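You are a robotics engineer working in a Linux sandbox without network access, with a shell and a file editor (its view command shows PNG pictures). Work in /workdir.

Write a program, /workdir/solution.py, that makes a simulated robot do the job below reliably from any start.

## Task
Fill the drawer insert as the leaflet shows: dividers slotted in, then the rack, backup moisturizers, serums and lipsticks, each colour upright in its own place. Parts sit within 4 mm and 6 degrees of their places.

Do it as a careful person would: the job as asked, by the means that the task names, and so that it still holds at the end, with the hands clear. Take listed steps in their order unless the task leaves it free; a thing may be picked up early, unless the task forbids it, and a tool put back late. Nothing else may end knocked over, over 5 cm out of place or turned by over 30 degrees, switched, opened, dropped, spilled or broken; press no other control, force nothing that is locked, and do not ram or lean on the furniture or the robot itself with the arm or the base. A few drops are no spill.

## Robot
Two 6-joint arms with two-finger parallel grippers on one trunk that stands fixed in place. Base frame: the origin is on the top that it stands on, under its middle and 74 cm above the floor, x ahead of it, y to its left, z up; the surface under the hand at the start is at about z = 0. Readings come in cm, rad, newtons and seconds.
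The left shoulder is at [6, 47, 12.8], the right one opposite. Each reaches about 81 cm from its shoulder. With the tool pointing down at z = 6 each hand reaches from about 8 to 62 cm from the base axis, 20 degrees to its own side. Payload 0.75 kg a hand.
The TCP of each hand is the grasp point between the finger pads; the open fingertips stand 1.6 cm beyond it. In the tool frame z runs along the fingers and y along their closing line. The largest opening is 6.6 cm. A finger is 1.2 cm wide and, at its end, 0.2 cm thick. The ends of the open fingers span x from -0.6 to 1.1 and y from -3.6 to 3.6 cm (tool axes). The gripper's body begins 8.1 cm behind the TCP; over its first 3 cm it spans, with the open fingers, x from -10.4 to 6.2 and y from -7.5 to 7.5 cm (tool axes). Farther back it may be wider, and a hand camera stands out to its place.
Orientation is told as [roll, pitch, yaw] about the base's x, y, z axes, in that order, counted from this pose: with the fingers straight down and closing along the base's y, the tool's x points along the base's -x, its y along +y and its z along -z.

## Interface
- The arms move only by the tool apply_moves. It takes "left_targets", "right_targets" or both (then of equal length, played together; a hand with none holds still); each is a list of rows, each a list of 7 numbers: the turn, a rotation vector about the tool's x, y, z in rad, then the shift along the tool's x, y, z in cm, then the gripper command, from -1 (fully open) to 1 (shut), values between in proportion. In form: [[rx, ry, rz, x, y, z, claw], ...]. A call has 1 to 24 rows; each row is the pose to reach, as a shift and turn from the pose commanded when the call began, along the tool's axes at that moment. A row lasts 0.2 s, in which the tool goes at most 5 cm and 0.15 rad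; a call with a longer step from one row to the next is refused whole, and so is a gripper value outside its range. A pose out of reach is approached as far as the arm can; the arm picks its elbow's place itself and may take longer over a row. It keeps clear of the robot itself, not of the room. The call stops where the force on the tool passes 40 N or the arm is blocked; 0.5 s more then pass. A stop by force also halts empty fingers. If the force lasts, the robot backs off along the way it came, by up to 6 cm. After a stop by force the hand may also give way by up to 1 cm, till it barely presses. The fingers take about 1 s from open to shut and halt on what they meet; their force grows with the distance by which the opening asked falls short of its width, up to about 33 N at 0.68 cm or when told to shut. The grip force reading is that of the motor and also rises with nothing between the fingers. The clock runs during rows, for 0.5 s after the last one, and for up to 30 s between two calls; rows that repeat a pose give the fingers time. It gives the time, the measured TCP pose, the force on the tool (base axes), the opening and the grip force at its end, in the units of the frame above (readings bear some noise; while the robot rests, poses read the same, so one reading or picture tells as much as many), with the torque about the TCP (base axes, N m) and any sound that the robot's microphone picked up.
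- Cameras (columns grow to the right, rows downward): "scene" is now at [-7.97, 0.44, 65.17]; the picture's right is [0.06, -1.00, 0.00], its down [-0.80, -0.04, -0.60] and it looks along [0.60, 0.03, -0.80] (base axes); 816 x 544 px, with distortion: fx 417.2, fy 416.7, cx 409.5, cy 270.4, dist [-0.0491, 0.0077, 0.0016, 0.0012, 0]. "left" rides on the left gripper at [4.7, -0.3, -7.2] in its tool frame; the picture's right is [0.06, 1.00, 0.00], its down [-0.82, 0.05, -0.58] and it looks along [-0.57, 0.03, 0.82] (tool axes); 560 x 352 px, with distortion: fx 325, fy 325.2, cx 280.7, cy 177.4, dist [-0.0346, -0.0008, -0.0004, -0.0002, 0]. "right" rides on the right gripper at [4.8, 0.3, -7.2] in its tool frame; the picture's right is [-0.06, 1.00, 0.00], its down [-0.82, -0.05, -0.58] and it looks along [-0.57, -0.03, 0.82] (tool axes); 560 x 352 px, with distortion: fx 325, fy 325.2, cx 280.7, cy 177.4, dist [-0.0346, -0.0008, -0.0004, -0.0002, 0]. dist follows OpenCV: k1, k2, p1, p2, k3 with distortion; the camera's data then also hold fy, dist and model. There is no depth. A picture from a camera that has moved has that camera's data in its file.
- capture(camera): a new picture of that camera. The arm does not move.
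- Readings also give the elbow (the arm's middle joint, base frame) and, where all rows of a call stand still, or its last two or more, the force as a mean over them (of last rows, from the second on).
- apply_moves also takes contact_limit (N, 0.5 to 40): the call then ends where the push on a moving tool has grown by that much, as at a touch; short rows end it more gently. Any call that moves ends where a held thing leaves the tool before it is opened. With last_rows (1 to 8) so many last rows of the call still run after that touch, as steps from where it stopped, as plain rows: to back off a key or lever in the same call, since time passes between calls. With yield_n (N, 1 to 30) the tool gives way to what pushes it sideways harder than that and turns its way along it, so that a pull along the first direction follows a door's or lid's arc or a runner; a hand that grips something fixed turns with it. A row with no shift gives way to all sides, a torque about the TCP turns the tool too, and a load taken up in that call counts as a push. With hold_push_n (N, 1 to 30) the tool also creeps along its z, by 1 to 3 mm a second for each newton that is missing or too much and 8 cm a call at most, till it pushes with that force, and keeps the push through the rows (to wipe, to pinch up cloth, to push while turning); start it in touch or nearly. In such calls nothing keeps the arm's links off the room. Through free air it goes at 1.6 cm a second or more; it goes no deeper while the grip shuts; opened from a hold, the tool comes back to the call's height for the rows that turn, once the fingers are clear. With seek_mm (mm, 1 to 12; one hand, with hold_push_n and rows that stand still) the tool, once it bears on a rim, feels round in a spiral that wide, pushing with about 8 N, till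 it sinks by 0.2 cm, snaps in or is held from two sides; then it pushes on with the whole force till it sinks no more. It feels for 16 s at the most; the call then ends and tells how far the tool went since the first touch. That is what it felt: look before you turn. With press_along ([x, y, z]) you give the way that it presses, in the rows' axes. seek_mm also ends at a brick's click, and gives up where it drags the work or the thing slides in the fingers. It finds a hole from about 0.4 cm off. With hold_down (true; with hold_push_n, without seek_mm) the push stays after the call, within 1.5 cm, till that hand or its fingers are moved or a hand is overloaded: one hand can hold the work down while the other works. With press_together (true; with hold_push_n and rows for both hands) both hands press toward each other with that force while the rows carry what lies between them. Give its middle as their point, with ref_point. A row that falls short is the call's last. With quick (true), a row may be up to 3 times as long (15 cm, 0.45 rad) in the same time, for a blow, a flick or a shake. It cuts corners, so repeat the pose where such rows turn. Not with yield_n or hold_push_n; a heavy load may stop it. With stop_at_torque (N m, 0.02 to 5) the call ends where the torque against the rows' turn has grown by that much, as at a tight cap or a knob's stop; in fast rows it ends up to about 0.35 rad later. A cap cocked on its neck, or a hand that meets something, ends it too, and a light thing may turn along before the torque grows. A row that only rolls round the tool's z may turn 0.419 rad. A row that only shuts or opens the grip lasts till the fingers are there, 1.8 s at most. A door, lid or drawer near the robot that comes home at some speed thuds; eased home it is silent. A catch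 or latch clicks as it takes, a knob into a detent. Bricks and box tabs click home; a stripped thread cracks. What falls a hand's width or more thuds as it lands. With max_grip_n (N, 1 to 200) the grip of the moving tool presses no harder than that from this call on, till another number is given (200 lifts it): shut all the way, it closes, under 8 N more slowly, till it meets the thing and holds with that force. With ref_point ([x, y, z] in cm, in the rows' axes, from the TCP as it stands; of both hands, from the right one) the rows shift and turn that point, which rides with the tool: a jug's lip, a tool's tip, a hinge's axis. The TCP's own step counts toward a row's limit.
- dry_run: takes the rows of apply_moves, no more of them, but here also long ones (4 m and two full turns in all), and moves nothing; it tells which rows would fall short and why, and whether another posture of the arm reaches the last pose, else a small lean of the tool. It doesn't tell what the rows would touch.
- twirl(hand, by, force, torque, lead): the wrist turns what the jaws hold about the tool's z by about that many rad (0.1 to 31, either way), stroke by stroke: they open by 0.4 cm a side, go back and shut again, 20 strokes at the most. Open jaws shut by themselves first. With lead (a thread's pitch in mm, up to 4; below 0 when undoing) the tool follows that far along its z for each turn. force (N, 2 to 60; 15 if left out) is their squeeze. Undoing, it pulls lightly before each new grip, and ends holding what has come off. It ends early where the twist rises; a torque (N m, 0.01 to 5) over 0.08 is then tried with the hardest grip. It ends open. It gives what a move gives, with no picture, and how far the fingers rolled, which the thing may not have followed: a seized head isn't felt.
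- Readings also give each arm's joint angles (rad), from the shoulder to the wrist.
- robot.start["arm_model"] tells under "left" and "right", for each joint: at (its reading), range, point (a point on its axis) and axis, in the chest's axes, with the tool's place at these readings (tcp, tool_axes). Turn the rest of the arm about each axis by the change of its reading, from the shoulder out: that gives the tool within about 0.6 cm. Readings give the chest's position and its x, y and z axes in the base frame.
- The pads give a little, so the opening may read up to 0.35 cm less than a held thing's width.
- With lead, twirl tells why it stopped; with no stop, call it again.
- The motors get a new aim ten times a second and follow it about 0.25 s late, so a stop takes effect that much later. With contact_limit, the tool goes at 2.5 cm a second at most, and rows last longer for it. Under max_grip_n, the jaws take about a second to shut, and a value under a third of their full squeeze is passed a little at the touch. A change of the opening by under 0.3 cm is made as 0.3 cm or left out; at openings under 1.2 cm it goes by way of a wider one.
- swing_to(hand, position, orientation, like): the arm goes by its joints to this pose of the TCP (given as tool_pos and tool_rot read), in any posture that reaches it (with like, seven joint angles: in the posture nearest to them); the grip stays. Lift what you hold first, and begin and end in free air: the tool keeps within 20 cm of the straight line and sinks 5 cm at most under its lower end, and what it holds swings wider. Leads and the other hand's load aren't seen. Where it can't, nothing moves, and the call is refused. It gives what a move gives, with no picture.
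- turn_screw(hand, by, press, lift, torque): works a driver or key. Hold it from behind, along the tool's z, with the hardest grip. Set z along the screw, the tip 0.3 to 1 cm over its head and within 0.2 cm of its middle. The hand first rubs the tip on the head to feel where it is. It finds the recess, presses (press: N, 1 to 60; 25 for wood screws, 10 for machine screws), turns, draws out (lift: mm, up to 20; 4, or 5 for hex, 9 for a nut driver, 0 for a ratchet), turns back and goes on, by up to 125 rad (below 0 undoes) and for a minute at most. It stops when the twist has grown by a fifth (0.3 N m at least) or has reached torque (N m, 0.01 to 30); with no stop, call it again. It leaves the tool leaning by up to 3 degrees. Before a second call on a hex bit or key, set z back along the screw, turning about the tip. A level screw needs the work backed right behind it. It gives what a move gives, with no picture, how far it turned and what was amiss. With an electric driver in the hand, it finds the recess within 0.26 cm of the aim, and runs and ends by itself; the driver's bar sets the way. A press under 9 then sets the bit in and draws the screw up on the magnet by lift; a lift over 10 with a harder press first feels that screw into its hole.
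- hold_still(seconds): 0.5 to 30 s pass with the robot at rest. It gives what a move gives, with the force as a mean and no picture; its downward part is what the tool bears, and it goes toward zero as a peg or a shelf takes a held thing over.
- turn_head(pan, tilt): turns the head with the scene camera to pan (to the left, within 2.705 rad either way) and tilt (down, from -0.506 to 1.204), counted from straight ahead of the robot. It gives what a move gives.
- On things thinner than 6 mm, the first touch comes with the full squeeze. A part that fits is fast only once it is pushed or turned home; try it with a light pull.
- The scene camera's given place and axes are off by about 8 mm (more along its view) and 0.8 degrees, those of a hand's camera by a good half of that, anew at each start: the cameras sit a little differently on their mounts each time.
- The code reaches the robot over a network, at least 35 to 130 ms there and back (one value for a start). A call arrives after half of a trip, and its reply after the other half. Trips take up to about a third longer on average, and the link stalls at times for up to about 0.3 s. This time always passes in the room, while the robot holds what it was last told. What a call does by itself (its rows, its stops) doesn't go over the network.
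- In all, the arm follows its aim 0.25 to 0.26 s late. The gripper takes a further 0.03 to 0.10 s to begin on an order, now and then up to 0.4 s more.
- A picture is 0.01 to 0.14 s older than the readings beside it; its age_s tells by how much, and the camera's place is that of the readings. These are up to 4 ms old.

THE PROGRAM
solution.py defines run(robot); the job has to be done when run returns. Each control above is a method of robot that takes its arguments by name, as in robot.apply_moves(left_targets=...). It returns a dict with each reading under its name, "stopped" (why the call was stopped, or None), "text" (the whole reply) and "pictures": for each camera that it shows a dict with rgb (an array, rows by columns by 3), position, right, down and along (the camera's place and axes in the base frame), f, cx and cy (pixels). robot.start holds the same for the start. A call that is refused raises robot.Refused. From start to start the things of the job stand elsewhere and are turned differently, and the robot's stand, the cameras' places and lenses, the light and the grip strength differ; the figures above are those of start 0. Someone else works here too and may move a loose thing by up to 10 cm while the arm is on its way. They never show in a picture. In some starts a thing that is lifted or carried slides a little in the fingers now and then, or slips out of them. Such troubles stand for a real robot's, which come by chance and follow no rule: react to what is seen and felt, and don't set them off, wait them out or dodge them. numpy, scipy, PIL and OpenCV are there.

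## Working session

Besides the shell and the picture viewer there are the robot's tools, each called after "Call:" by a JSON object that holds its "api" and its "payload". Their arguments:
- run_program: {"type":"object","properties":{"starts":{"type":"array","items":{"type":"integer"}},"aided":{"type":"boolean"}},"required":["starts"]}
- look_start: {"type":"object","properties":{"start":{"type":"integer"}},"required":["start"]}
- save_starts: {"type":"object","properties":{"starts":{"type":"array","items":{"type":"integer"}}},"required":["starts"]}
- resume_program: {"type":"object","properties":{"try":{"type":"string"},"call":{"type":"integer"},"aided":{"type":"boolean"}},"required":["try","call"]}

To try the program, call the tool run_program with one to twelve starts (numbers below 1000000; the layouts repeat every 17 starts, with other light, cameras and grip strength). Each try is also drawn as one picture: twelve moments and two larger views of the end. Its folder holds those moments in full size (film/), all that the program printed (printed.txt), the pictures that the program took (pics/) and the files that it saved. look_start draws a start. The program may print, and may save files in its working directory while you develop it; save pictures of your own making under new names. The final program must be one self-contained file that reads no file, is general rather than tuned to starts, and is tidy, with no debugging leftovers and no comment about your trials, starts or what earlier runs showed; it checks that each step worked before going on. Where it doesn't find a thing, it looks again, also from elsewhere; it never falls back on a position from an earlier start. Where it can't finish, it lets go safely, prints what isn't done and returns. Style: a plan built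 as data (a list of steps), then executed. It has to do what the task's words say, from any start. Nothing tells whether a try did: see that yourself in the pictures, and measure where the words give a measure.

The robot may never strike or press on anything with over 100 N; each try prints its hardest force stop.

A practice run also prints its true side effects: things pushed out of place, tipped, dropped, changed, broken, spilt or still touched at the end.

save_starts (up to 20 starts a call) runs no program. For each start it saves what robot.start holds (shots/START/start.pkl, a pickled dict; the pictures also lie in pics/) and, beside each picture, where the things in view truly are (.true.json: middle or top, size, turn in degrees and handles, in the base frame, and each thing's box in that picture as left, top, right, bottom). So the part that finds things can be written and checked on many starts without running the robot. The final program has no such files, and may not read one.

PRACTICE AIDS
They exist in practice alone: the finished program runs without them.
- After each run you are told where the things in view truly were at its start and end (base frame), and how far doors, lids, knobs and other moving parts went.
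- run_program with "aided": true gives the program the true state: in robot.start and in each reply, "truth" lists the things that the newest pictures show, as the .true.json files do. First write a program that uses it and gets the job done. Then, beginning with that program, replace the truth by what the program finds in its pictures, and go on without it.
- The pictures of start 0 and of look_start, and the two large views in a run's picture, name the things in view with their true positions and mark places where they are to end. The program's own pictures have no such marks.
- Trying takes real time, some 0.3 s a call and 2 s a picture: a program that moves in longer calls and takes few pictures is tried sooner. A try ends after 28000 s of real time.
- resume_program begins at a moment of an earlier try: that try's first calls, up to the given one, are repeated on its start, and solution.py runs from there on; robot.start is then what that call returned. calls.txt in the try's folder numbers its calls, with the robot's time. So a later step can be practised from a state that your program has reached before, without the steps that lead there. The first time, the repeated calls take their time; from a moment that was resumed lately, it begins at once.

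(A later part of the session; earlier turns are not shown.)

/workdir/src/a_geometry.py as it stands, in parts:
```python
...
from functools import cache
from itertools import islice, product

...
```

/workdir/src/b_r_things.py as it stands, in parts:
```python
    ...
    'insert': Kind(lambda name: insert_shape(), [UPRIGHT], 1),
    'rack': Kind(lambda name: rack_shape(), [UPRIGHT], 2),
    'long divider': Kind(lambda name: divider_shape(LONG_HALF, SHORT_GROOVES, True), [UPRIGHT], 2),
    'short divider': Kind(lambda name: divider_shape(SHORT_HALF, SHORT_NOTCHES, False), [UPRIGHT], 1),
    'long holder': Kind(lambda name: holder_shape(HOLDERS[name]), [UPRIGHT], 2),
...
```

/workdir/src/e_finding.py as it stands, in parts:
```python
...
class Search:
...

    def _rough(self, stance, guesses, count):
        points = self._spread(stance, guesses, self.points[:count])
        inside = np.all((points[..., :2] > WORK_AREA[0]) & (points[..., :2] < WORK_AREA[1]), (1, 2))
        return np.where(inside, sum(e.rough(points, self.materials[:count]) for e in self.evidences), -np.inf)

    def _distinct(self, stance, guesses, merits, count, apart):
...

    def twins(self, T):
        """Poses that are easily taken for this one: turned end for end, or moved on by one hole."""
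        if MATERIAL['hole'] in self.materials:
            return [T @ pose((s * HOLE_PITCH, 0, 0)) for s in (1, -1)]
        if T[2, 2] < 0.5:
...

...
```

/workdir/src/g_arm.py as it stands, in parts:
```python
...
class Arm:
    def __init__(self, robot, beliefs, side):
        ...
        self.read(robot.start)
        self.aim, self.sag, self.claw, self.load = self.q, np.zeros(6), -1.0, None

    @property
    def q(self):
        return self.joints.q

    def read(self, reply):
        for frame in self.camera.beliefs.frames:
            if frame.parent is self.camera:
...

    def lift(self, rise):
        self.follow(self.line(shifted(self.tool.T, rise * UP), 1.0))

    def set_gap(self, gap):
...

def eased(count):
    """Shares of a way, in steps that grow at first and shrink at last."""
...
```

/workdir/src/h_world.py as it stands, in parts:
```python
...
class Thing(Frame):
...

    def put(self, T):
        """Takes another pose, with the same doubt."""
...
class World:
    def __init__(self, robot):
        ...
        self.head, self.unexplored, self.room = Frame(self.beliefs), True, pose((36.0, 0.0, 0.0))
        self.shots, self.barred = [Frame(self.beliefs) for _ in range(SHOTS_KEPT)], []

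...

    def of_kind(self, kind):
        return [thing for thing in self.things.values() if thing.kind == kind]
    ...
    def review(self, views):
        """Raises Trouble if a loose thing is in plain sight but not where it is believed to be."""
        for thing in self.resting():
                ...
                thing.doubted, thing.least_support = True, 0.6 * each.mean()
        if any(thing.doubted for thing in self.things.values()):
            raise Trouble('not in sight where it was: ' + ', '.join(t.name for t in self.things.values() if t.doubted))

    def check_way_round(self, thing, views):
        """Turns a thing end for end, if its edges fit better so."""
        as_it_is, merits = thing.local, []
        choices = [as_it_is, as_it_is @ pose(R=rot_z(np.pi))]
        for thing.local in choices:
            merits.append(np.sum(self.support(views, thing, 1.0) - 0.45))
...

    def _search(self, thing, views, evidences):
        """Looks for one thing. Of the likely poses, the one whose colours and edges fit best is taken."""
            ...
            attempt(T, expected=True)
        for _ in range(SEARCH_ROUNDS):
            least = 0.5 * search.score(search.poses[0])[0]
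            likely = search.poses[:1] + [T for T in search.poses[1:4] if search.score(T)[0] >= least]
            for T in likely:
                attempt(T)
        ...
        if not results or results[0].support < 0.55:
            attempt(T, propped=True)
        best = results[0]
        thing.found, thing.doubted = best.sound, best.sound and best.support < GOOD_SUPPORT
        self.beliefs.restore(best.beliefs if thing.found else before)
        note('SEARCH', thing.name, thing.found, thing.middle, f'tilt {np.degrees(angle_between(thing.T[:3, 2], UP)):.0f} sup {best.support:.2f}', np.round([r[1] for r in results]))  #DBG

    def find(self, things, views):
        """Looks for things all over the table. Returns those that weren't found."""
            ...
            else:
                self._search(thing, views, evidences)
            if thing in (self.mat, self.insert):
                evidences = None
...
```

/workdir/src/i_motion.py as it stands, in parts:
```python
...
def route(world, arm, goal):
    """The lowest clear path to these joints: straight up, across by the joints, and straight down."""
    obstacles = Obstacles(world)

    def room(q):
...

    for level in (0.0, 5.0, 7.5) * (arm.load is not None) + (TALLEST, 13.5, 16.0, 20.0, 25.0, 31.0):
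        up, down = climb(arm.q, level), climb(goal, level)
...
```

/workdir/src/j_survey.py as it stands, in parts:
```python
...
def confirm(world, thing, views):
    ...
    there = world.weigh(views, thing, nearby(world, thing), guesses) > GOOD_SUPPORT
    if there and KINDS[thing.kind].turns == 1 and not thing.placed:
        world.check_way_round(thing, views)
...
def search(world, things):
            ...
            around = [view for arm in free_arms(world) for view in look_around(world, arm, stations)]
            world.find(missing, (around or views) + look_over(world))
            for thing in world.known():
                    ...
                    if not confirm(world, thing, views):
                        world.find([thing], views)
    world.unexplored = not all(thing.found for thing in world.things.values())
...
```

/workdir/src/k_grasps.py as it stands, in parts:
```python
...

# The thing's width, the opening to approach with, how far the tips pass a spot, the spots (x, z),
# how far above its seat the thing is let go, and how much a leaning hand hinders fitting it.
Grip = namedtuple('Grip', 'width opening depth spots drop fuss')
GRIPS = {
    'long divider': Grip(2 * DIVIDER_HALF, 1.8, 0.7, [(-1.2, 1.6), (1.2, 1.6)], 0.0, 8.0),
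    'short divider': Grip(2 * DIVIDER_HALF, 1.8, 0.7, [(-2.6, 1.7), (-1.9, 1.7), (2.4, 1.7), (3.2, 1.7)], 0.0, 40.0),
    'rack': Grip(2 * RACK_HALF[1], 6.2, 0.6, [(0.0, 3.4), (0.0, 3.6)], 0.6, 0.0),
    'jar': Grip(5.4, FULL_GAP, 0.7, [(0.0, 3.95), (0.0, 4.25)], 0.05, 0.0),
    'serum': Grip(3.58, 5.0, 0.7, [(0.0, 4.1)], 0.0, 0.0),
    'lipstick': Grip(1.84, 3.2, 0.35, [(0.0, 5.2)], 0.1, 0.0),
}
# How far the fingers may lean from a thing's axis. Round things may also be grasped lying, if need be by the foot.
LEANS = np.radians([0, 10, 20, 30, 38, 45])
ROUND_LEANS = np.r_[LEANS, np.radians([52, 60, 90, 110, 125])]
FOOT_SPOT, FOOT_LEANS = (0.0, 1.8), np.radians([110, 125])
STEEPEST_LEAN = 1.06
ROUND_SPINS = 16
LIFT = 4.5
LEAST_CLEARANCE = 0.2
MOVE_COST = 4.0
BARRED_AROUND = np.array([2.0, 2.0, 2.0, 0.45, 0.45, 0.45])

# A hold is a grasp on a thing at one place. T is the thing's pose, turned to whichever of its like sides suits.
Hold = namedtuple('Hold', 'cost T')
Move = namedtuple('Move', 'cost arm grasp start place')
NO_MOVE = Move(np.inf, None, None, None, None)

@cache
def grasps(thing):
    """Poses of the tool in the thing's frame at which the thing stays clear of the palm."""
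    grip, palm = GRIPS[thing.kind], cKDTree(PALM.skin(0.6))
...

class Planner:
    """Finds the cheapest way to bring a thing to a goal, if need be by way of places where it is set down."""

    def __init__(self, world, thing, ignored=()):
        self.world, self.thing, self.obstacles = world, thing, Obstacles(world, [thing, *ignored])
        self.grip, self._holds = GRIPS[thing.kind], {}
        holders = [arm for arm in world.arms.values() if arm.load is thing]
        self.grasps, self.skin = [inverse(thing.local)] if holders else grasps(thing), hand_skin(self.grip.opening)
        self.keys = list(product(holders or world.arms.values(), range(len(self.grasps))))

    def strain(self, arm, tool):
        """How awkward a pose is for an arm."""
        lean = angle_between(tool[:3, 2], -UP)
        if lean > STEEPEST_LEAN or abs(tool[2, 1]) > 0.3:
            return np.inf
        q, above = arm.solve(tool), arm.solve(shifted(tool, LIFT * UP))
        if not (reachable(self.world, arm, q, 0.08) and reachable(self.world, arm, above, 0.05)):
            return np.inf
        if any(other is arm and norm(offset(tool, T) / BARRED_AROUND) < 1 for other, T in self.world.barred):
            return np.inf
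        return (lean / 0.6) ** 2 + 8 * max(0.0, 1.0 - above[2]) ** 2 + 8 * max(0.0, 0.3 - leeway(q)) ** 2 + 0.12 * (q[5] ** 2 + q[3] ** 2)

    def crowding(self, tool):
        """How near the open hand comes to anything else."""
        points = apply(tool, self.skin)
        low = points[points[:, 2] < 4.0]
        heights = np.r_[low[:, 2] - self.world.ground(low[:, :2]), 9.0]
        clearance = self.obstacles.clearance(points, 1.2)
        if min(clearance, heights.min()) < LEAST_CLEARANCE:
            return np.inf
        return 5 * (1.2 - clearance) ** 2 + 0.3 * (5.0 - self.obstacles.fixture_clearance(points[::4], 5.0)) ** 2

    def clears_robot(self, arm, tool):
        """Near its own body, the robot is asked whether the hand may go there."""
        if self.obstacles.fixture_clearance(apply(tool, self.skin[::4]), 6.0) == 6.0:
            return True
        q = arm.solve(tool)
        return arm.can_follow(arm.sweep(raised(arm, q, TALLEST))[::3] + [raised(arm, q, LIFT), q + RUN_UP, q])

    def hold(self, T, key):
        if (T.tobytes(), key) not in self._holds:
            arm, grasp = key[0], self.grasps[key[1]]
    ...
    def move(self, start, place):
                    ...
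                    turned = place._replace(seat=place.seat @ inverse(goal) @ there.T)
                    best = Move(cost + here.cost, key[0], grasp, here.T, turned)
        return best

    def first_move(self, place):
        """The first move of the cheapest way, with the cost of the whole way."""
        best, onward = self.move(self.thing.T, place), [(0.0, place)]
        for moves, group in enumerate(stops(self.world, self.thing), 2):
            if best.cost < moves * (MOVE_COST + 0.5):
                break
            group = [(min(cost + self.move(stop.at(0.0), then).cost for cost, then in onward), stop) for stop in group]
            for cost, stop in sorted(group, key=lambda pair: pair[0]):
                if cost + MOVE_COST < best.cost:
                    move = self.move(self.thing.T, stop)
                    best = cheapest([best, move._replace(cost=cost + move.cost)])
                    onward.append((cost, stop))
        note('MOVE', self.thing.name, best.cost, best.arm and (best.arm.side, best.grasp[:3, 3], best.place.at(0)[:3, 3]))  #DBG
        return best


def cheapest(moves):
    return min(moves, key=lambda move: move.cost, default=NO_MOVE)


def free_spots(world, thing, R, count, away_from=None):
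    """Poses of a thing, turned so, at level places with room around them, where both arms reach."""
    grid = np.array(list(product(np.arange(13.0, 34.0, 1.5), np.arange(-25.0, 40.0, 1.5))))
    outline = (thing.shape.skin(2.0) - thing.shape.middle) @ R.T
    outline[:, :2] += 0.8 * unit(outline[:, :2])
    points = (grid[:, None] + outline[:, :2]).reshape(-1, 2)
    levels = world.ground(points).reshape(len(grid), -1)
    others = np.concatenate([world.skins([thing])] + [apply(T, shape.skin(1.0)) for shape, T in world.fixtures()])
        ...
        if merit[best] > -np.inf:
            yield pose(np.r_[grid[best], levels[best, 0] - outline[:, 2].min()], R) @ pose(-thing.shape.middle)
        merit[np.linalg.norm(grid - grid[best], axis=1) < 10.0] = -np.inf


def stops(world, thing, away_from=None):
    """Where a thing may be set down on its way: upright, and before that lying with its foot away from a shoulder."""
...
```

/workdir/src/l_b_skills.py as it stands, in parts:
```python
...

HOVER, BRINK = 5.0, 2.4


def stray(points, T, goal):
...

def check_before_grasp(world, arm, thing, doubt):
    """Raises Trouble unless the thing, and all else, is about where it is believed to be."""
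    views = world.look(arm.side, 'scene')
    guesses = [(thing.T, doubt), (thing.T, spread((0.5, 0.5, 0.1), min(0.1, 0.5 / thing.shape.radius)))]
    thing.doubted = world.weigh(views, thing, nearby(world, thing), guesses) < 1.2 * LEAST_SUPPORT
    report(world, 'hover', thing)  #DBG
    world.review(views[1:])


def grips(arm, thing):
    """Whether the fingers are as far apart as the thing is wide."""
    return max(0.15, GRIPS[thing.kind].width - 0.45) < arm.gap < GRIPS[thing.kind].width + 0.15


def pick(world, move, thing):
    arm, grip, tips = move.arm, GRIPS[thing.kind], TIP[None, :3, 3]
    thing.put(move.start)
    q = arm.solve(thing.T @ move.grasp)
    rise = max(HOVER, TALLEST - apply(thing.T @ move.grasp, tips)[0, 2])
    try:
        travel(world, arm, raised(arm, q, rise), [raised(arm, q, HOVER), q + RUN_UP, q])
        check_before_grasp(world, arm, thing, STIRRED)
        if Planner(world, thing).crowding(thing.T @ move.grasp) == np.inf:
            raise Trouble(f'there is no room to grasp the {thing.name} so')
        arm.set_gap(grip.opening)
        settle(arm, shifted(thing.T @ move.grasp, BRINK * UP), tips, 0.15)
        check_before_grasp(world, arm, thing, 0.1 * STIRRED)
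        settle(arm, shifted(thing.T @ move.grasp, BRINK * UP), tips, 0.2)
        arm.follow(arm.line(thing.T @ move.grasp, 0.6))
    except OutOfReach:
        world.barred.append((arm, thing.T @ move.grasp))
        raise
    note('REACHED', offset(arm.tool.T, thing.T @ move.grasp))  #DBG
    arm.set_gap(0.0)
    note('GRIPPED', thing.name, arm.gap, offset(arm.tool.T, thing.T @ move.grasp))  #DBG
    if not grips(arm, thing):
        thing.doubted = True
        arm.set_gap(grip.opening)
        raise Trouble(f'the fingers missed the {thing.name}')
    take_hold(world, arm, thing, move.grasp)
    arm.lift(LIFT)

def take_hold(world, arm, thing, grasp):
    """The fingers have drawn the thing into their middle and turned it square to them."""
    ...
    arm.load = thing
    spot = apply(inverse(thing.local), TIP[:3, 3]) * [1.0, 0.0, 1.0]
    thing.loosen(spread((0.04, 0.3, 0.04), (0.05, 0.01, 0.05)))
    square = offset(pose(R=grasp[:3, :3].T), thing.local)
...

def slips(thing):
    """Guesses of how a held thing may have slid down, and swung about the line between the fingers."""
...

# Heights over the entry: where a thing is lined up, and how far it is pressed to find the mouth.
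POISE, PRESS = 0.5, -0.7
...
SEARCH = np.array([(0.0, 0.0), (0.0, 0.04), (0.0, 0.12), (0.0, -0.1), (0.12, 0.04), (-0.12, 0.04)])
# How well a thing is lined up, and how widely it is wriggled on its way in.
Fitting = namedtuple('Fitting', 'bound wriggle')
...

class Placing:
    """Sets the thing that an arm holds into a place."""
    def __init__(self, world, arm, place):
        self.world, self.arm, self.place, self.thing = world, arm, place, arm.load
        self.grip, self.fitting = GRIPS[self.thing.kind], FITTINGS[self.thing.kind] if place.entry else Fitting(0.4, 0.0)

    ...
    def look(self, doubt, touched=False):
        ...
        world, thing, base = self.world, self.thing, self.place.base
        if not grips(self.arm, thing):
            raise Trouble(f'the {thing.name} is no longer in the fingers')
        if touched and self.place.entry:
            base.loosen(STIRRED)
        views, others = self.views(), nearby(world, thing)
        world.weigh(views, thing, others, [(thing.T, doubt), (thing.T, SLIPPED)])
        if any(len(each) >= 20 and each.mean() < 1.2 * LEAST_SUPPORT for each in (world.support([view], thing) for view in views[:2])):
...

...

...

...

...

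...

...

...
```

View /workdir/runs/019_start55/film.png

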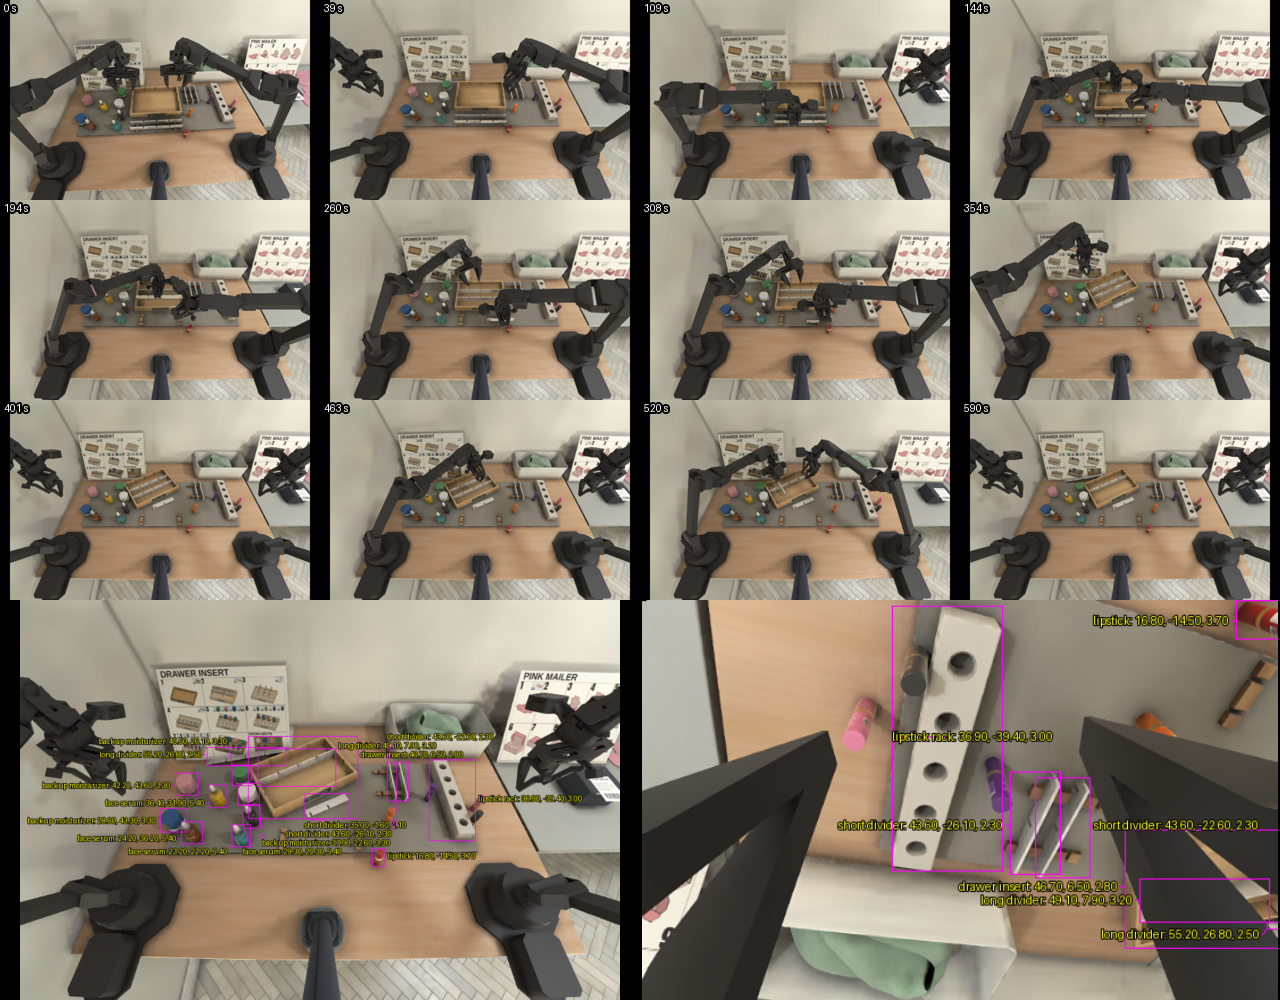

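```bash
cd /workdir; cp -r src bak/src_014; python3 - <<'E'
import re
def sub(f,a,b,n=1):
    s=open(f).read(); assert s.count(a)>=1,(f,a); open(f,'w').write(s.replace(a,b) if n==0 else s.replace(a,b,n))
# things
f='src/b_r_things.py'
sub(f,"rack_shape(), [UPRIGHT], 2)","rack_shape(), [UPRIGHT, *flat(RACK_HALF[1])], 2)")
sub(f,"SHORT_GROOVES, True), [UPRIGHT], 2)","SHORT_GROOVES, True), [UPRIGHT, *flat(DIVIDER_HALF)], 2)")
sub(f,"SHORT_NOTCHES, False), [UPRIGHT], 1)","SHORT_NOTCHES, False), [UPRIGHT, *flat(DIVIDER_HALF)], 1)")
# finding
f='src/e_finding.py'
sub(f,"""        if MATERIAL['hole'] in self.materials:
            return""","""        if MATERIAL['hole'] in self.materials and T[2, 2] > 0.5:
            return""")
sub(f,"""    def _rough(self, stance, guesses, count):
        points = self._spread(stance, guesses, self.points[:count])
        inside = np.all((points[..., :2] > WORK_AREA[0]) & (points[..., :2] < WORK_AREA[1]), (1, 2))
        return np.where(inside, sum(e.rough(points, self.materials[:count]) for e in self.evidences), -np.inf)
""","""    def _merits(self, points):
        inside = np.all((points[..., :2] > WORK_AREA[0]) & (points[..., :2] < WORK_AREA[1]), (1, 2))
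        return np.where(inside, sum(e.rough(points, self.materials[:points.shape[1]]) for e in self.evidences), -np.inf)

    def _rough(self, stance, guesses, count):
        return self._merits(self._spread(stance, guesses, self.points[:count]))
""")
sub(f,"""    def twins(self, T):""","""    def askew(self, T):
        \"\"\"A pose near this one that explains more, for a shape that may lean on other things.\"\"\"
        local, size = self.points[:300] - self.shape.middle, self.shape.radius
        turns = np.clip(size / np.maximum(np.abs(local).max(0)[[1, 2, 0]], np.abs(local).max(0)[[2, 0, 1]]), 0, 3) * 2.5 / size
        middles, Rs = np.tile(apply(T, self.shape.middle), (4, 1)), np.tile(T[:3, :3], (4, 1, 1))
        for share in np.geomspace(1.0, 0.08, 12):
            steps = self.random.normal(size=(len(Rs), 40, 6)) * share * np.r_[1.5, 1.5, 1.5, turns]
            steps[:, 0] = 0
            middles = (middles[:, None] + steps[..., :3]).reshape(-1, 3)
            Rs = np.repeat(Rs, 40, 0) @ Rotation.from_rotvec(steps[..., 3:].reshape(-1, 3)).as_matrix()
            points = middles[:, None] + local @ Rs.transpose(0, 2, 1)
            sunk = np.maximum(self.ground(points[..., :2].reshape(-1, 2)).reshape(len(Rs), -1) - points[..., 2], 0).max(1)
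            best = np.argsort(sunk - self._merits(points))[:4]
            middles, Rs = middles[best], Rs[best]
        return pose(middles[0], Rs[0]) @ pose(-self.shape.middle)

    def twins(self, T):""")
# arm
f='src/g_arm.py'
sub(f,"self.aim, self.sag, self.claw, self.load = self.q, np.zeros(6), -1.0, None","self.aim, self.sag, self.claw, self.load, self.grip = self.q, np.zeros(6), -1.0, None, None")
sub(f,"""    def lift(self, rise):
        self.follow(self.line(shifted(self.tool.T, rise * UP), 1.0))
""","""    def lift(self, rise):
        self.follow(self.line(withdrawn(self.tool.T, rise), 1.0))
""")
sub(f,"""def eased(count):""","""def withdrawn(tool, distance):
    \"\"\"A tool pose moved up along the faces of its fingers.\"\"\"
    return shifted(tool, distance * unit(UP - tool[2, 1] * tool[:3, 1]))


def eased(count):""")
# world
f='src/h_world.py'
sub(f,"""    def put(self, T):""","""    @property
    def fallen(self):
        \"\"\"Whether it is a divider or the rack, and lies on its side.\"\"\"
        return bool(KINDS[self.kind].turns) and abs(self.T[2, 1]) > 0.7

    def put(self, T):""")
sub(f,"self.shots, self.barred = [Frame(self.beliefs) for _ in range(SHOTS_KEPT)], []","self.shots, self.barred, self.asked = [Frame(self.beliefs) for _ in range(SHOTS_KEPT)], [], {}")
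sub(f,"""    def of_kind(self, kind):""","""    def in_doubt(self):
        return [thing for thing in self.resting() if thing.doubted]

    def of_kind(self, kind):""")
sub(f,'"""Raises Trouble if a loose thing is in plain sight but not where it is believed to be."""','"""Puts in doubt each loose thing whose place is in plain sight but doesn\'t show it."""')
sub(f,"""        if any(thing.doubted for thing in self.things.values()):
            raise Trouble('not in sight where it was: ' + ', '.join(t.name for t in self.things.values() if t.doubted))
""","")
sub(f,"""        \"\"\"Turns a thing end for end, if its edges fit better so.\"\"\"
        as_it_is, merits = thing.local, []
        choices = [as_it_is, as_it_is @ pose(R=rot_z(np.pi))]
""","""        \"\"\"Turns a thing end for end, and a fallen one also over, if its edges fit better so.\"\"\"
        pivot, merits = pose(thing.shape.middle * UP), []
        flips = [(1, 1, 1), (-1, -1, 1)] + [(1, -1, -1), (-1, 1, -1)] * int(thing.fallen)
        choices = [thing.local @ pivot @ pose(R=np.diag(flip)) @ inverse(pivot) for flip in flips]
""")
sub(f,"def _search(self, thing, views, evidences):","def _search(self, thing, views, evidences, askew=False):")
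sub(f,"""            attempt(T, propped=True)
""","""            attempt(T, propped=True)
        if askew and results[0].support < 0.6:
            for T in islice(map(search.askew, [T] + firsts), 4):
                for T in [T] + search.twins(T):
                    attempt(T, propped=True)
""")
sub(f,"""        for _ in range(SEARCH_ROUNDS):
            least = 0.5 * search.score(search.poses[0])[0]
            likely = search.poses[:1] + [T for T in search.poses[1:4] if search.score(T)[0] >= least]
""","""        for _ in range(SEARCH_ROUNDS):
            least = 0.5 * search.score(search.poses[0])[0]
            likely = search.poses[:1] + [T for T in search.poses[1:4] if search.score(T)[0] >= least]
""")
sub(f,"def find(self, things, views):","def find(self, things, views, askew=False):")
sub(f,"""                self._search(thing, views, evidences)
            if thing in""","""                self._search(thing, views, evidences, askew and thing is not self.insert)
            if thing in""")
E
grep -n "def _search" -A52 src/h_world.py | sed -n 14,70p
```

```text
199-        """Looks for one thing. Of the likely poses, the one whose colours and edges fit best is taken."""
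200-        search = Search(thing.shape, KINDS[thing.kind], evidences, self.ground, self.random)
201-        before, results, taken = self.beliefs.save(), [], cKDTree(self.skins([thing]))
202-
203-        def attempt(T, propped=False, expected=False):
204-            self.beliefs.restore(before)
205-            doubt = self._rest_doubt(thing, T, propped)
206-            thing.reset(T, doubt)
207-            support, count = self.fit(views, [thing], tries=3 if thing in (self.insert, self.rack) else 1).support()
208-            thing.unpin(T, doubt)
209-            gain, area = search.score(thing.T)
210-            if np.mean(taken.query(apply(thing.T, thing.shape.skin(1.0)), distance_upper_bound=0.4)[0] < 0.4) > 0.4:
211-                support = gain = 0.0
212-            elif expected and norm(offset(thing.T, T)[:3]) < 0.8:
213-                gain = max(gain, 0.2 * area)
214-            rate = gain / max(area, 1.0)
215-            merit = 0.3 * gain + (support - 0.3) * count * np.clip(0.4 + 3 * rate, 0.2, 1.0)
216-            sound = count >= 12 and rate > 0.02 and support + 0.25 * min(rate, 1.0) > 0.6 or count >= 100 and support > 0.75
217-            note('ATTEMPT', thing.name, apply(T, thing.shape.middle), thing.middle, thing.T[2, 2], heading(thing.T[:3, 0] + thing.T[:3, 2]), support, count, rate, merit)  #DBG
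218-            results.append(Match(sound, merit - propped * (0.04 * abs(merit) + 6), support, thing.T, self.beliefs.save()))
219-            results.sort(key=lambda match: -match.merit - 6 * match.sound)
220-
221-        thing.found = True
222-        for T in self._free_slots(thing):
223-            attempt(T, expected=True)
224-        for _ in range(SEARCH_ROUNDS):
225-            least = 0.5 * search.score(search.poses[0])[0]
226-            likely = search.poses[:1] + [T for T in search.poses[1:4] if search.score(T)[0] >= least]
227-            for T in likely:
228-                attempt(T)
229-            for T in search.twins(results[0].T):
230-                attempt(T)
231-            if least <= 0 or results[0].sound and results[0].support > GOOD_SUPPORT:
232-                break
233-            search.dismiss(likely)
234-        T = results[0].T
235-        if thing is self.insert:
236-            results.clear()
237-        if not results or results[0].support < 0.55:
238-            attempt(T, propped=True)
239-        if askew and results[0].support < 0.6:
240-            for T in islice(map(search.askew, [T] + firsts), 4):
241-                for T in [T] + search.twins(T):
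242-                    attempt(T, propped=True)
243-        best = results[0]
244-        thing.found, thing.doubted = best.sound, best.sound and best.support < GOOD_SUPPORT
245-        self.beliefs.restore(best.beliefs if thing.found else before)
246-        note('SEARCH', thing.name, thing.found, thing.middle, f'tilt {np.degrees(angle_between(thing.T[:3, 2], UP)):.0f} sup {best.support:.2f}', np.round([r[1] for r in results]))  #DBG
247-
248-    def find(self, things, views, askew=False):
249-        """Looks for things all over the table. Returns those that weren't found."""
250-        for thing in things:
```

```bash
cd /workdir; python3 - <<'E'
def sub(f,a,b,n=1):
    s=open(f).read(); assert s.count(a)>=1,(f,a); open(f,'w').write(s.replace(a,b) if n==0 else s.replace(a,b,n))
f='src/h_world.py'
sub(f,"""        if askew and results[0].support < 0.6:
            for T in islice(map(search.askew, [T] + firsts), 4):
                for T in [T] + search.twins(T):
                    attempt(T, propped=True)
""","")
sub(f,"""            if least <= 0 or results[0].sound""","""            if askew and least > 0 and results[0].support < 0.65:
                for T in likely[:3]:
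                    attempt(search.askew(T), propped=True)
                for T in search.twins(results[0].T):
                    attempt(T, propped=True)
            if least <= 0 or results[0].sound""")
f='src/j_survey.py'
sub(f,"if there and KINDS[thing.kind].turns == 1 and not thing.placed:","if there and (thing.fallen or KINDS[thing.kind].turns == 1) and not thing.placed:")
sub(f,"world.find(missing, (around or views) + look_over(world))","world.find(missing, (around or views) + look_over(world), askew=True)")
sub(f,"world.find([thing], views)","world.find([thing], views, askew=True)")

f='src/i_motion.py'
sub(f,"""    for level in (0.0, 5.0, 7.5) * (arm.load is not None) + (TALLEST,""","""    low = arm.load is not None and not arm.load.kind.endswith('divider')
    for level in (0.0, 5.0, 7.5) * low + (TALLEST,""")
sub(f,'"""The lowest clear path to these joints: straight up, across by the joints, and straight down."""','''"""The lowest clear path to these joints: straight up, across by the joints, and straight down.

    A divider goes high over everything, since it easily swings in the fingers."""''')

f='src/k_grasps.py'
s=open(f).read()
a=s.index("# The thing's width");b=s.index("# How far the fingers may lean")
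s=s[:a]+'''# The thing's width, the opening to approach with, how far the tips pass a spot, the spots (x, z),
# how far above its seat the thing is let go, how much a leaning hand hinders fitting it,
# the turns about its length from a grasp from above, and by how much the tips may graze what it lies on.
Grip = namedtuple('Grip', 'width opening depth spots drop fuss rolls graze', defaults=(0.0, 0.0, (0.0,), 0.0))
GRIPS = {
    'long divider': Grip(2 * DIVIDER_HALF, 1.8, 0.7, ((-1.2, 1.6), (1.2, 1.6)), fuss=8.0),
    'short divider': Grip(2 * DIVIDER_HALF, 1.8, 0.7, ((-2.6, 1.7), (-1.9, 1.7), (2.4, 1.7), (3.2, 1.7)), fuss=40.0),
    'rack': Grip(2 * RACK_HALF[1], 6.2, 0.6, ((0.0, 3.4), (0.0, 3.6)), drop=0.6),
    'jar': Grip(5.4, FULL_GAP, 0.7, ((0.0, 3.95), (0.0, 4.25)), drop=0.05),
    'serum': Grip(3.58, 5.0, 0.7, ((0.0, 4.1),)),
    'lipstick': Grip(1.84, 3.2, 0.35, ((0.0, 5.2),), drop=0.1),
}
SIDES = (-np.pi / 2, np.pi / 2)
FALLEN_GRIPS = {
    'long divider': Grip(DIVIDER_HEIGHT, 4.2, 0.22, ((-3.5, 1.4), (3.5, 1.4)), rolls=SIDES, graze=0.5),
    'short divider': Grip(DIVIDER_HEIGHT, 4.2, 0.22, ((-3.0, 1.4), (3.0, 1.4)), rolls=SIDES, graze=0.5),
    'rack': Grip(RACK_HEIGHT, 5.8, 0.3, ((-2.6, 2.05), (2.6, 2.05)), rolls=SIDES),
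}
'''+s[b:]
s=s.replace("STEEPEST_LEAN = 1.06\nROUND_SPINS = 16\n","STEEPEST_LEAN, STEEPEST_ROLL = 1.06, 0.8\nROUND_SPINS = np.radians(np.arange(0, 360, 22.5))\nLYING_SPINS = np.radians([-15, -8, 8, 15, 165, 172, 188, 195])\n")
s=s.replace("Move = namedtuple('Move', 'cost arm grasp start place')\nNO_MOVE = Move(np.inf, None, None, None, None)","# A move without a place takes a fallen thing up, to be passed to the other hand.\nMove = namedtuple('Move', 'cost arm grip grasp start place', defaults=(None,) * 5)\nNO_MOVE = Move(np.inf)")
a=s.index("@cache\ndef grasps");b=s.index("class Planner")
s=s[:a]+'''@cache
def grasps(thing, grip):
    """Poses of the tool in the thing's frame at which the thing stays clear of the palm."""
    palm, turns = cKDTree(PALM.skin(0.6)), KINDS[thing.kind].turns
    ways = list(product(grip.spots, LEANS if turns else ROUND_LEANS)) + [(FOOT_SPOT, lean) for lean in FOOT_LEANS if not turns]
    poses = [pose((x, 0, z), rot_x(roll) @ rot_z(flip) @ rot_y(signed) @ TOOL_DOWN) @ pose(grip.depth * UP - TIP[:3, 3])
             for ((x, z), lean), roll, flip in product(ways, grip.rolls, (0.0, np.pi) if turns == 1 else (0.0,))
             for signed in sorted({-lean, lean})]
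    return [G for G in poses if palm.query(apply(inverse(G), thing.shape.skin(0.6)))[0].min() > 0.8]


def like_poses(thing, T):
    """The poses that can't be told from this one. The first pose of a round thing has its y level."""
    turns = KINDS[thing.kind].turns
    spins = (0.0, np.pi)[:turns] or ROUND_SPINS
    if not turns and T[2, 2] < 0.99:
        T, spins = T @ pose(R=rot_z(np.arctan2(T[2, 1], T[2, 0]))), np.r_[spins, LYING_SPINS]
    return [T @ pose(R=rot_z(a)) for a in spins]


def effort(world, arm, tool, distance):
    """How awkward it is for an arm to come to a pose from this far away."""
    q, away = arm.solve(tool), arm.solve(withdrawn(tool, distance))
    if not (reachable(world, arm, q, 0.08) and reachable(world, arm, away, 0.05)):
        return np.inf
    return 8 * max(0.0, 1.0 - away[2]) ** 2 + 8 * max(0.0, 0.3 - leeway(q)) ** 2 + 0.12 * (q[5] ** 2 + q[3] ** 2)


@cache
def own_body():
    return cKDTree(np.concatenate([shape.skin(1.0) for shape in FEET]))


'''+s[b:]
a=s.index("    def __init__(self, world, thing, ignored=()):");b=s.index("    def hold(self, T, key):")
s=s[:a]+'''    def __init__(self, world, thing, ignored=()):
        self.world, self.thing, self.obstacles = world, thing, Obstacles(world, [thing, *ignored])
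        holders = [arm for arm in world.arms.values() if arm.load is thing]
        self.grip = holders[0].grip if holders else (FALLEN_GRIPS if thing.fallen else GRIPS)[thing.kind]
        self.grasps = [inverse(thing.local)] if holders else grasps(thing, self.grip)
        self.keys = list(product(holders or world.arms.values(), range(len(self.grasps))))
        self.skin, self._holds = hand_skin(self.grip.opening), {}

    def strain(self, arm, tool):
        """How awkward a pose is for an arm."""
        lean, roll = angle_between(tool[:3, 2], -UP), abs(tool[2, 1])
        if lean > STEEPEST_LEAN or roll > np.sin(STEEPEST_ROLL):
            return np.inf
        if any(other is arm and norm(offset(tool, T) / BARRED_AROUND) < 1 for other, T in self.world.barred):
            return np.inf
        return (lean / 0.6) ** 2 + 12 * roll + effort(self.world, arm, tool, LIFT)

    def crowding(self, tool):
        """How near the open hand comes to anything else."""
        points = apply(withdrawn(tool, self.grip.graze), self.skin)
        low = points[points[:, 2] < 4.0]
        heights = np.r_[low[:, 2] - self.world.ground(low[:, :2]), 9.0]
        clearance = self.obstacles.clearance(points, 1.2)
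        if min(clearance, heights.min()) < LEAST_CLEARANCE:
            return np.inf
        return 5 * (1.2 - clearance) ** 2 + 0.3 * (5.0 - self.obstacles.fixture_clearance(points[::4], 5.0)) ** 2

    def clears_robot(self, arm, tool):
        """Near its own body, the robot is asked whether the hand may go there."""
        if own_body().query(apply(tool, self.skin[::4]), distance_upper_bound=6.0)[0].min() > 6.0:
            return True
        q = arm.solve(tool)
        question = arm, *np.round(q / 0.02)
        if question not in self.world.asked:
            self.world.asked[question] = arm.can_follow(arm.sweep(raised(arm, q, TALLEST))[::3] + [raised(arm, q, LIFT), q + RUN_UP, q])
        return self.world.asked[question]

'''+s[b:]
s=s.replace("best = Move(cost + here.cost, key[0], grasp, here.T, turned)","best = Move(cost + here.cost, key[0], self.grip, grasp, here.T, turned)")
a=s.index("    def first_move(self, place):");b=s.index("def cheapest(moves):")
s=s[:a]+'''    def first_move(self, place):
        """The first move of the cheapest way, with the cost of the whole way."""
        if self.thing.fallen:
            holds = [(self.hold(self.thing.T, key), *key) for key in self.keys]
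            best = cheapest(Move(hold.cost, arm, self.grip, self.grasps[k], hold.T) for hold, arm, k in holds if hold.cost < np.inf)
        else:
            best = self._by_way_of(stops(self.world, self.thing, FEW_SPOTS), place)
            if not best.arm and any(self.hold(self.thing.T, key).cost < np.inf for key in self.keys):
                best = self._by_way_of(stops(self.world, self.thing, MANY_SPOTS), place)
        note('MOVE', self.thing.name, best.cost, best.arm and (best.arm.side, best.grasp[:3, 3], best.place and best.place.at(0)[:3, 3]))  #DBG
        return best

    def _by_way_of(self, groups, place):
        best, onward = self.move(self.thing.T, place), [(0.0, place)]
        for moves, group in enumerate(groups, 2):
            if best.cost < moves * (MOVE_COST + 0.5):
                break
            group = [(min(cost + self.move(stop.at(0.0), then).cost for cost, then in onward), stop) for stop in group]
            for cost, stop in sorted(group, key=lambda pair: pair[0]):
                if cost + MOVE_COST < best.cost:
                    move = self.move(self.thing.T, stop)
                    best = cheapest([best, move._replace(cost=cost + move.cost)])
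                    onward.append((cost, stop))
        return best


'''+s[b:]
s=s.replace("MOVE_COST = 4.0\n","MOVE_COST = 4.0\nFEW_SPOTS, MANY_SPOTS = 3, 10\n")
s=s.replace("""            yield pose(np.r_[grid[best], levels[best, 0] - outline[:, 2].min()], R) @ pose(-thing.shape.middle)
        merit[np.linalg.norm(grid - grid[best], axis=1) < 10.0] = -np.inf""","""            yield on_mat(world, pose(np.r_[grid[best], levels[best, 0] - outline[:, 2].min()], R) @ pose(-thing.shape.middle))
        merit[np.linalg.norm(grid - grid[best], axis=1) < 17.0 / np.sqrt(count)] = -np.inf""")
s=s.replace('"""Poses of a thing, turned so, at level places with room around them, where both arms reach."""','"""Level places for a thing that is turned so, with room around them, where both arms reach."""')
a=s.index("def stops(")
s=s[:a]+'''def stops(world, thing, count, away_from=None):
    """Where a thing may be set down on its way: upright, and before that lying with its foot away from a shoulder."""
    if thing.kind.endswith('divider'):
        yield [place for place in in_holder(world, thing.kind) if is_free(world, thing, place)]
    else:
        yield list(free_spots(world, thing, ACROSS, count, away_from))
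    if not KINDS[thing.kind].turns:
        lying_down = KINDS[thing.kind].stances[1].R
        yield [place for shoulder in SHOULDERS.values()
               for place in free_spots(world, thing, rot_z(heading(shoulder - [22.0, 0.0, 0.0])) @ lying_down, count, away_from)]


def last_resorts(world, thing):
    """Where a held thing may be put in any way at all: as it would rest, or else as it hangs."""
    for Rs in ([stance.R for stance in KINDS[thing.kind].stances], [thing.T[:3, :3]]):
        yield [place for R, yaw in product(Rs, np.arange(8) * np.pi / 4) for place in free_spots(world, thing, rot_z(yaw) @ R, 2)]
'''
open(f,'w').write(s)
E
```

```text
(no output)
```

```bash
cd /workdir; python3 - <<'E'
f='src/l_b_skills.py'
s=open(f).read()
a=s.index("def check_before_grasp");b=s.index("def take_hold")
s=s[:a]+'''def check_before_grasp(world, arm, thing, doubt):
    """Raises Trouble unless the thing, and all else, is about where it is believed to be."""
    views = world.look(arm.side, 'scene')
    guesses = [(thing.T, doubt), (thing.T, spread((0.5, 0.5, 0.1), min(0.1, 0.5 / thing.shape.radius)))]
    thing.doubted = world.weigh(views, thing, nearby(world, thing), guesses) < 1.2 * LEAST_SUPPORT
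    report(world, 'hover', thing)  #DBG
    world.review(views[1:])
    if thing.doubted or world.in_doubt():
        raise Trouble('not in sight where it was: ' + ', '.join(t.name for t in world.known() if t.doubted))


def grips(arm):
    """Whether the fingers are as far apart as the thing is wide."""
    return max(0.15, arm.grip.width - 0.45) < arm.gap < arm.grip.width + 0.15


def close_in(world, arm, thing, grasp):
    """Takes the open hand to a thing that is right before it, and shuts it."""
    tips = TIP[None, :3, 3]
    arm.set_gap(arm.grip.opening)
    settle(arm, withdrawn(thing.T @ grasp, BRINK), tips, 0.15)
    check_before_grasp(world, arm, thing, 0.1 * STIRRED)
    settle(arm, withdrawn(thing.T @ grasp, BRINK), tips, 0.2)
    arm.follow(arm.line(thing.T @ grasp, 0.6))
    note('REACHED', offset(arm.tool.T, thing.T @ grasp))  #DBG
    arm.set_gap(0.0)
    note('GRIPPED', thing.name, arm.gap, offset(arm.tool.T, thing.T @ grasp))  #DBG
    if not grips(arm):
        thing.doubted = True
        arm.set_gap(arm.grip.opening)
        arm.lift(LIFT)
        raise Trouble(f'the fingers missed the {thing.name}')


def pick(world, move, thing):
    arm, tool = move.arm, move.start @ move.grasp
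    arm.grip, q = move.grip, arm.solve(tool)
    thing.put(move.start)
    rise = max(HOVER, TALLEST - apply(tool, TIP[:3, 3])[2])
    try:
        travel(world, arm, raised(arm, q, rise), [raised(arm, q, HOVER), q + RUN_UP, q])
        check_before_grasp(world, arm, thing, STIRRED)
        if Planner(world, thing).crowding(thing.T @ move.grasp) == np.inf:
            raise Trouble(f'there is no room to grasp the {thing.name} so')
        close_in(world, arm, thing, move.grasp)
    except OutOfReach:
        world.barred.append((arm, tool))
        raise
    take_hold(world, arm, thing, move.grasp)
    arm.lift(LIFT)
    watch_load(world, arm, world.look(arm.side, 'scene'), SLID)
    report(world, 'lifted', thing)  #DBG


'''+s[b:]
s=s.replace('''    spot = apply(inverse(thing.local), TIP[:3, 3]) * [1.0, 0.0, 1.0]
    thing.loosen(''','''    spot, closing = apply(inverse(thing.local), TIP[:3, 3]), grasp[:3, 1]
    spot -= closing * (closing @ (spot - thing.shape.middle))
    thing.loosen(''')
a=s.index("def slips(thing)");b=s.index("# Heights over the entry")
s=s[:a]+'''def slips(thing, swings):
    """Guesses of how a held thing may have slid down, and swung about the line between the fingers."""
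    tool = thing.parent.T
    pivot = apply(tool, TIP[:3, 3])
    return [(pose(pivot - fall * UP, rot_exp(swing * tool[:3, 1])) @ shifted(thing.T, -pivot), 0.5 * SLIPPED)
            for fall, swing in product((0.4, 1.2), swings)]


def watch_load(world, arm, views, doubt):
    """Sees how a thing sits in the fingers by now. Raises Trouble if it is gone."""
    thing, others = arm.load, nearby(world, arm.load)
    if not grips(arm):
        raise Trouble(f'the {thing.name} is no longer in the fingers')
    world.weigh(views, thing, others, [(thing.T, doubt), (thing.T, SLIPPED)])
    for swings in SWINGS:
        supports = [world.support([view], thing) for view in views if view.camera in world.arms]
        if any(len(each) >= 20 and each.mean() < 1.2 * LEAST_SUPPORT for each in supports):
            note('SLIPS', swings)  #DBG
            world.weigh(views, thing, others, [(thing.T, doubt)] + slips(thing, swings))


'''+s[b:]
a=s.index("# How well a thing is lined up");b=s.index("class Placing")
s=s[:a]+'''# How well a thing is lined up, how widely it is wriggled on its way in, and how far it keeps off its groove's end at first.
Fitting = namedtuple('Fitting', 'bound wriggle shy', defaults=(0.0, 0.0))
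FITTINGS = {'long divider': Fitting(0.08, 0.1), 'short divider': Fitting(0.07, 0.15, 0.2), 'rack': Fitting(0.08, 0.1),
            'lipstick': Fitting(0.1, 0.08), 'jar': Fitting(0.12), 'serum': Fitting(0.12)}
# For one push to the seat after another: the aim along the thing, the share of the wriggle, and the height that will do.
PUSHES = ((0.06, 0.6, 0.35), (-0.08, 1.0, 0.55), (0.16, 1.0, 0.8))


'''+s[b:]
s=s.replace("self.grip, self.fitting = GRIPS[self.thing.kind], FITTINGS[self.thing.kind] if place.entry else Fitting(0.4, 0.0)","self.grip, self.fitting = arm.grip, FITTINGS[self.thing.kind] if place.entry else Fitting(0.4)")
a=s.index("        if not grips(self.arm, thing):");b=s.index("        report(world, 'down' if touched")
s=s[:a]+'''        if touched and self.place.entry:
            base.loosen(STIRRED)
        views = self.views()
        watch_load(world, self.arm, views, doubt)
'''+s[b:]
s=s.replace("return self.look(9 * SLID, True).max()","return self.look(9 * SLID, True)")
a=s.index("    def enter(self, aside):");b=s.index("    def carry(self):")
s=s[:a]+'''    def enter(self, aside):
        """One try at getting it in. Tells whether it is down on its seat, or in a holder's shallow slot."""
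        entry, drop, (_, wriggle, shy) = self.place.entry, self.grip.drop, self.fitting
        self.line_up(aside - (shy, 0.0))
        if entry:
            heights = self.slide(self.tool(PRESS, aside - (shy, 0.0)), wriggle)
            if self.place.base.kind in HOLDERS:
                return heights.mean() < entry - 0.2
            if heights.max() > entry - 0.35:
                return False
        for along, share, enough in PUSHES:
            if shy and entry:
                self.arm.follow(self.arm.line(self.tool(PRESS - 0.2, (along, 0.0)), 0.2))
            if self.slide(self.tool(drop - entry - 0.05), share * wriggle).max() < drop + enough:
                return True
        return False

'''+s[b:]
a=s.index("def transfer(world, thing, move):");b=s.index("SHOVE, SHOVE_START")
s=s[:a]+'''# Where a fallen thing is held for the other hand, rolled halfway up, and from how far that hand comes.
MEETINGS = [pose((x, 0.0, 17.0), rot_z(yaw + flip) @ rot_x(roll))
            for x, yaw, flip, roll in product((20.0, 28.0), (-0.5, 0.0, 0.5), (0.0, np.pi), (-np.pi / 4, np.pi / 4))]
STANDOFF = 11.0


def plan_meeting(world, giver, taker):
    """The thing's pose and the taker's grasp with which the hands keep apart, and the thing can be set down."""
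    thing, planner = giver.load, Planner(world, giver.load, grip=GRIPS[giver.load.kind])
    hand, places = cKDTree(apply(inverse(thing.local), hand_skin(giver.grip.opening))), next(stops(world, thing, FEW_SPOTS))
    giving = [effort(world, giver, T @ inverse(thing.local), LIFT) for T in MEETINGS]
    choices = [(np.inf, None, None)]
    for k, grasp in enumerate(planner.grasps):
        room = hand.query(apply(grasp, planner.skin), distance_upper_bound=3.0)[0].min(initial=3.0)
        if room > 1.0:
            cost = (3.0 - room) ** 2 + min([np.inf] + [planner.hold(place.at(planner.grip.drop), (taker, k)).cost for place in places])
            choices += [(cost + given + effort(world, taker, T @ grasp, STANDOFF), T, grasp) for given, T in zip(giving, MEETINGS)]
    cost, T, grasp = min(choices, key=lambda choice: choice[0])
    note('MEETING', cost, T is not None and (T[:3], grasp[:3]))  #DBG
    if cost == np.inf:
        raise Trouble(f'the {thing.name} can not be passed to the other hand')
    return T, grasp


def pass_over(world, giver):
    """Passes a thing that is held by its top and bottom to the other hand, which takes it from above its top."""
    thing, taker = giver.load, world.other(giver)
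    T, grasp = plan_meeting(world, giver, taker)
    travel(world, giver, giver.solve(T @ inverse(thing.local)))
    travel(world, taker, taker.solve(withdrawn(thing.T @ grasp, STANDOFF)))
    taker.follow(taker.line(withdrawn(thing.T @ grasp, HOVER), 1.5))
    watch_load(world, giver, world.look(*world.arms, 'scene'), 4 * SLID)
    taker.grip = GRIPS[thing.kind]
    close_in(world, taker, thing, grasp)
    giver.set_gap(giver.grip.opening)
    giver.load = None
    take_hold(world, taker, thing, grasp)
    giver.lift(STANDOFF)
    giver.set_gap(FULL_GAP)
    watch_load(world, taker, world.look(*world.arms, 'scene'), 4 * SLID)
    report(world, 'passed', thing)  #DBG


def transfer(world, thing, move):
    pick(world, move, thing)
    if move.place:
        Placing(world, move.arm, move.place).run()
    else:
        pass_over(world, move.arm)


'''+s[b:]
s=s.replace("HOVER, BRINK = 5.0, 2.4\n","HOVER, BRINK = 5.0, 2.4\nSWINGS = ((0.0, -0.25, 0.25), (-0.5, 0.5, -0.75, 0.75, -1.0, 1.0))\n")
open(f,'w').write(s)

f='src/k_grasps.py'
s=open(f).read()
a=s.index("    def __init__(self, world, thing, ignored=()):");b=s.index("    def strain(")
s=s[:a]+'''    def __init__(self, world, thing, ignored=(), grip=None):
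        self.world, self.thing, self.obstacles = world, thing, Obstacles(world, [thing, *ignored])
        holders = [arm for arm in world.arms.values() if arm.load is thing and not grip]
        self.grip = holders[0].grip if holders else grip or (FALLEN_GRIPS if thing.fallen else GRIPS)[thing.kind]
        self.grasps = [inverse(thing.local)] if holders else grasps(thing, self.grip)
        self.keys = list(product(holders or world.arms.values(), range(len(self.grasps))))
        self.skin, self._holds = hand_skin(self.grip.opening), {}

'''+s[b:]
open(f,'w').write(s)

f='src/m_plan.py'
s=open(f).read()
s=s.replace("not grips(arm, arm.load):","not grips(arm):")
s=s.replace("""    for group in stops(world, arm.load):
        move =""","""    for group in chain(stops(world, arm.load, FEW_SPOTS), last_resorts(world, arm.load)):
        move =""")
s=s.replace("arm.set_gap(GRIPS[arm.load.kind].opening)","arm.set_gap(arm.grip.opening)")
s=s.replace("""    search(world, [thing for thing in world.things.values() if thing.doubted])
""","""    if world.in_doubt():
        world.review(look_over(world))
        search(world, world.in_doubt())
""")
s=s.replace("hand_skin(GRIPS[thing.kind].opening)))","hand_skin(move.grip.opening)))")
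s=s.replace("stops(world, other, thing.middle)","stops(world, other, FEW_SPOTS, thing.middle)")
open(f,'w').write(s)
f='src/a_geometry.py'
s=open(f).read()
s=s.replace("from itertools import islice, product","from itertools import chain, islice, product")
open(f,'w').write(s)
E
grep -n "GRIPS\[" src/*.py | cut -c1-150; grep -n "doubted" src/*.py | cut -c1-170
```

```text
src/l_b_skills.py:236:    thing, planner = giver.load, Planner(world, giver.load, grip=GRIPS[giver.load.kind])
src/l_b_skills.py:260:    taker.grip = GRIPS[thing.kind]
src/h_world.py:18:        self.doubted, self.least_support = False, LEAST_SUPPORT
src/h_world.py:46:            thing.found = thing.doubted = False
src/h_world.py:58:        return [thing for thing in self.resting() if thing.doubted]
src/h_world.py:151:                thing.doubted, thing.least_support = True, 0.6 * each.mean()
src/h_world.py:245:        thing.found, thing.doubted = best.sound, best.sound and best.support < GOOD_SUPPORT
src/j_survey.py:91:        thing.doubted = False
src/j_survey.py:156:    search(world, [thing for thing in world.things.values() if thing.doubted or not thing.found])
src/l_b_skills.py:30:    thing.doubted = world.weigh(views, thing, nearby(world, thing), guesses) < 1.2 * LEAST_SUPPORT
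src/l_b_skills.py:33:    if thing.doubted or world.in_doubt():
src/l_b_skills.py:34:        raise Trouble('not in sight where it was: ' + ', '.join(t.name for t in world.known() if t.doubted))
src/l_b_skills.py:54:        thing.doubted = True
src/l_b_skills.py:149:            base.doubted = True
src/l_b_skills.py:206:        thing.doubted = world.weigh(self.views(), thing, nearby(world, thing), guesses) < LEAST_SUPPORT
src/l_b_skills.py:208:        if thing.doubted:
src/l_b_skills.py:301:    insert.doubted = True
src/m_plan.py:10:        arm.load.doubted, arm.load = True, None
src/m_plan.py:103:        if thing in world.resting() and not thing.doubted and sits(thing, step.place):
src/m_plan.py:153:                thing.placed, thing.doubted = None, True
```

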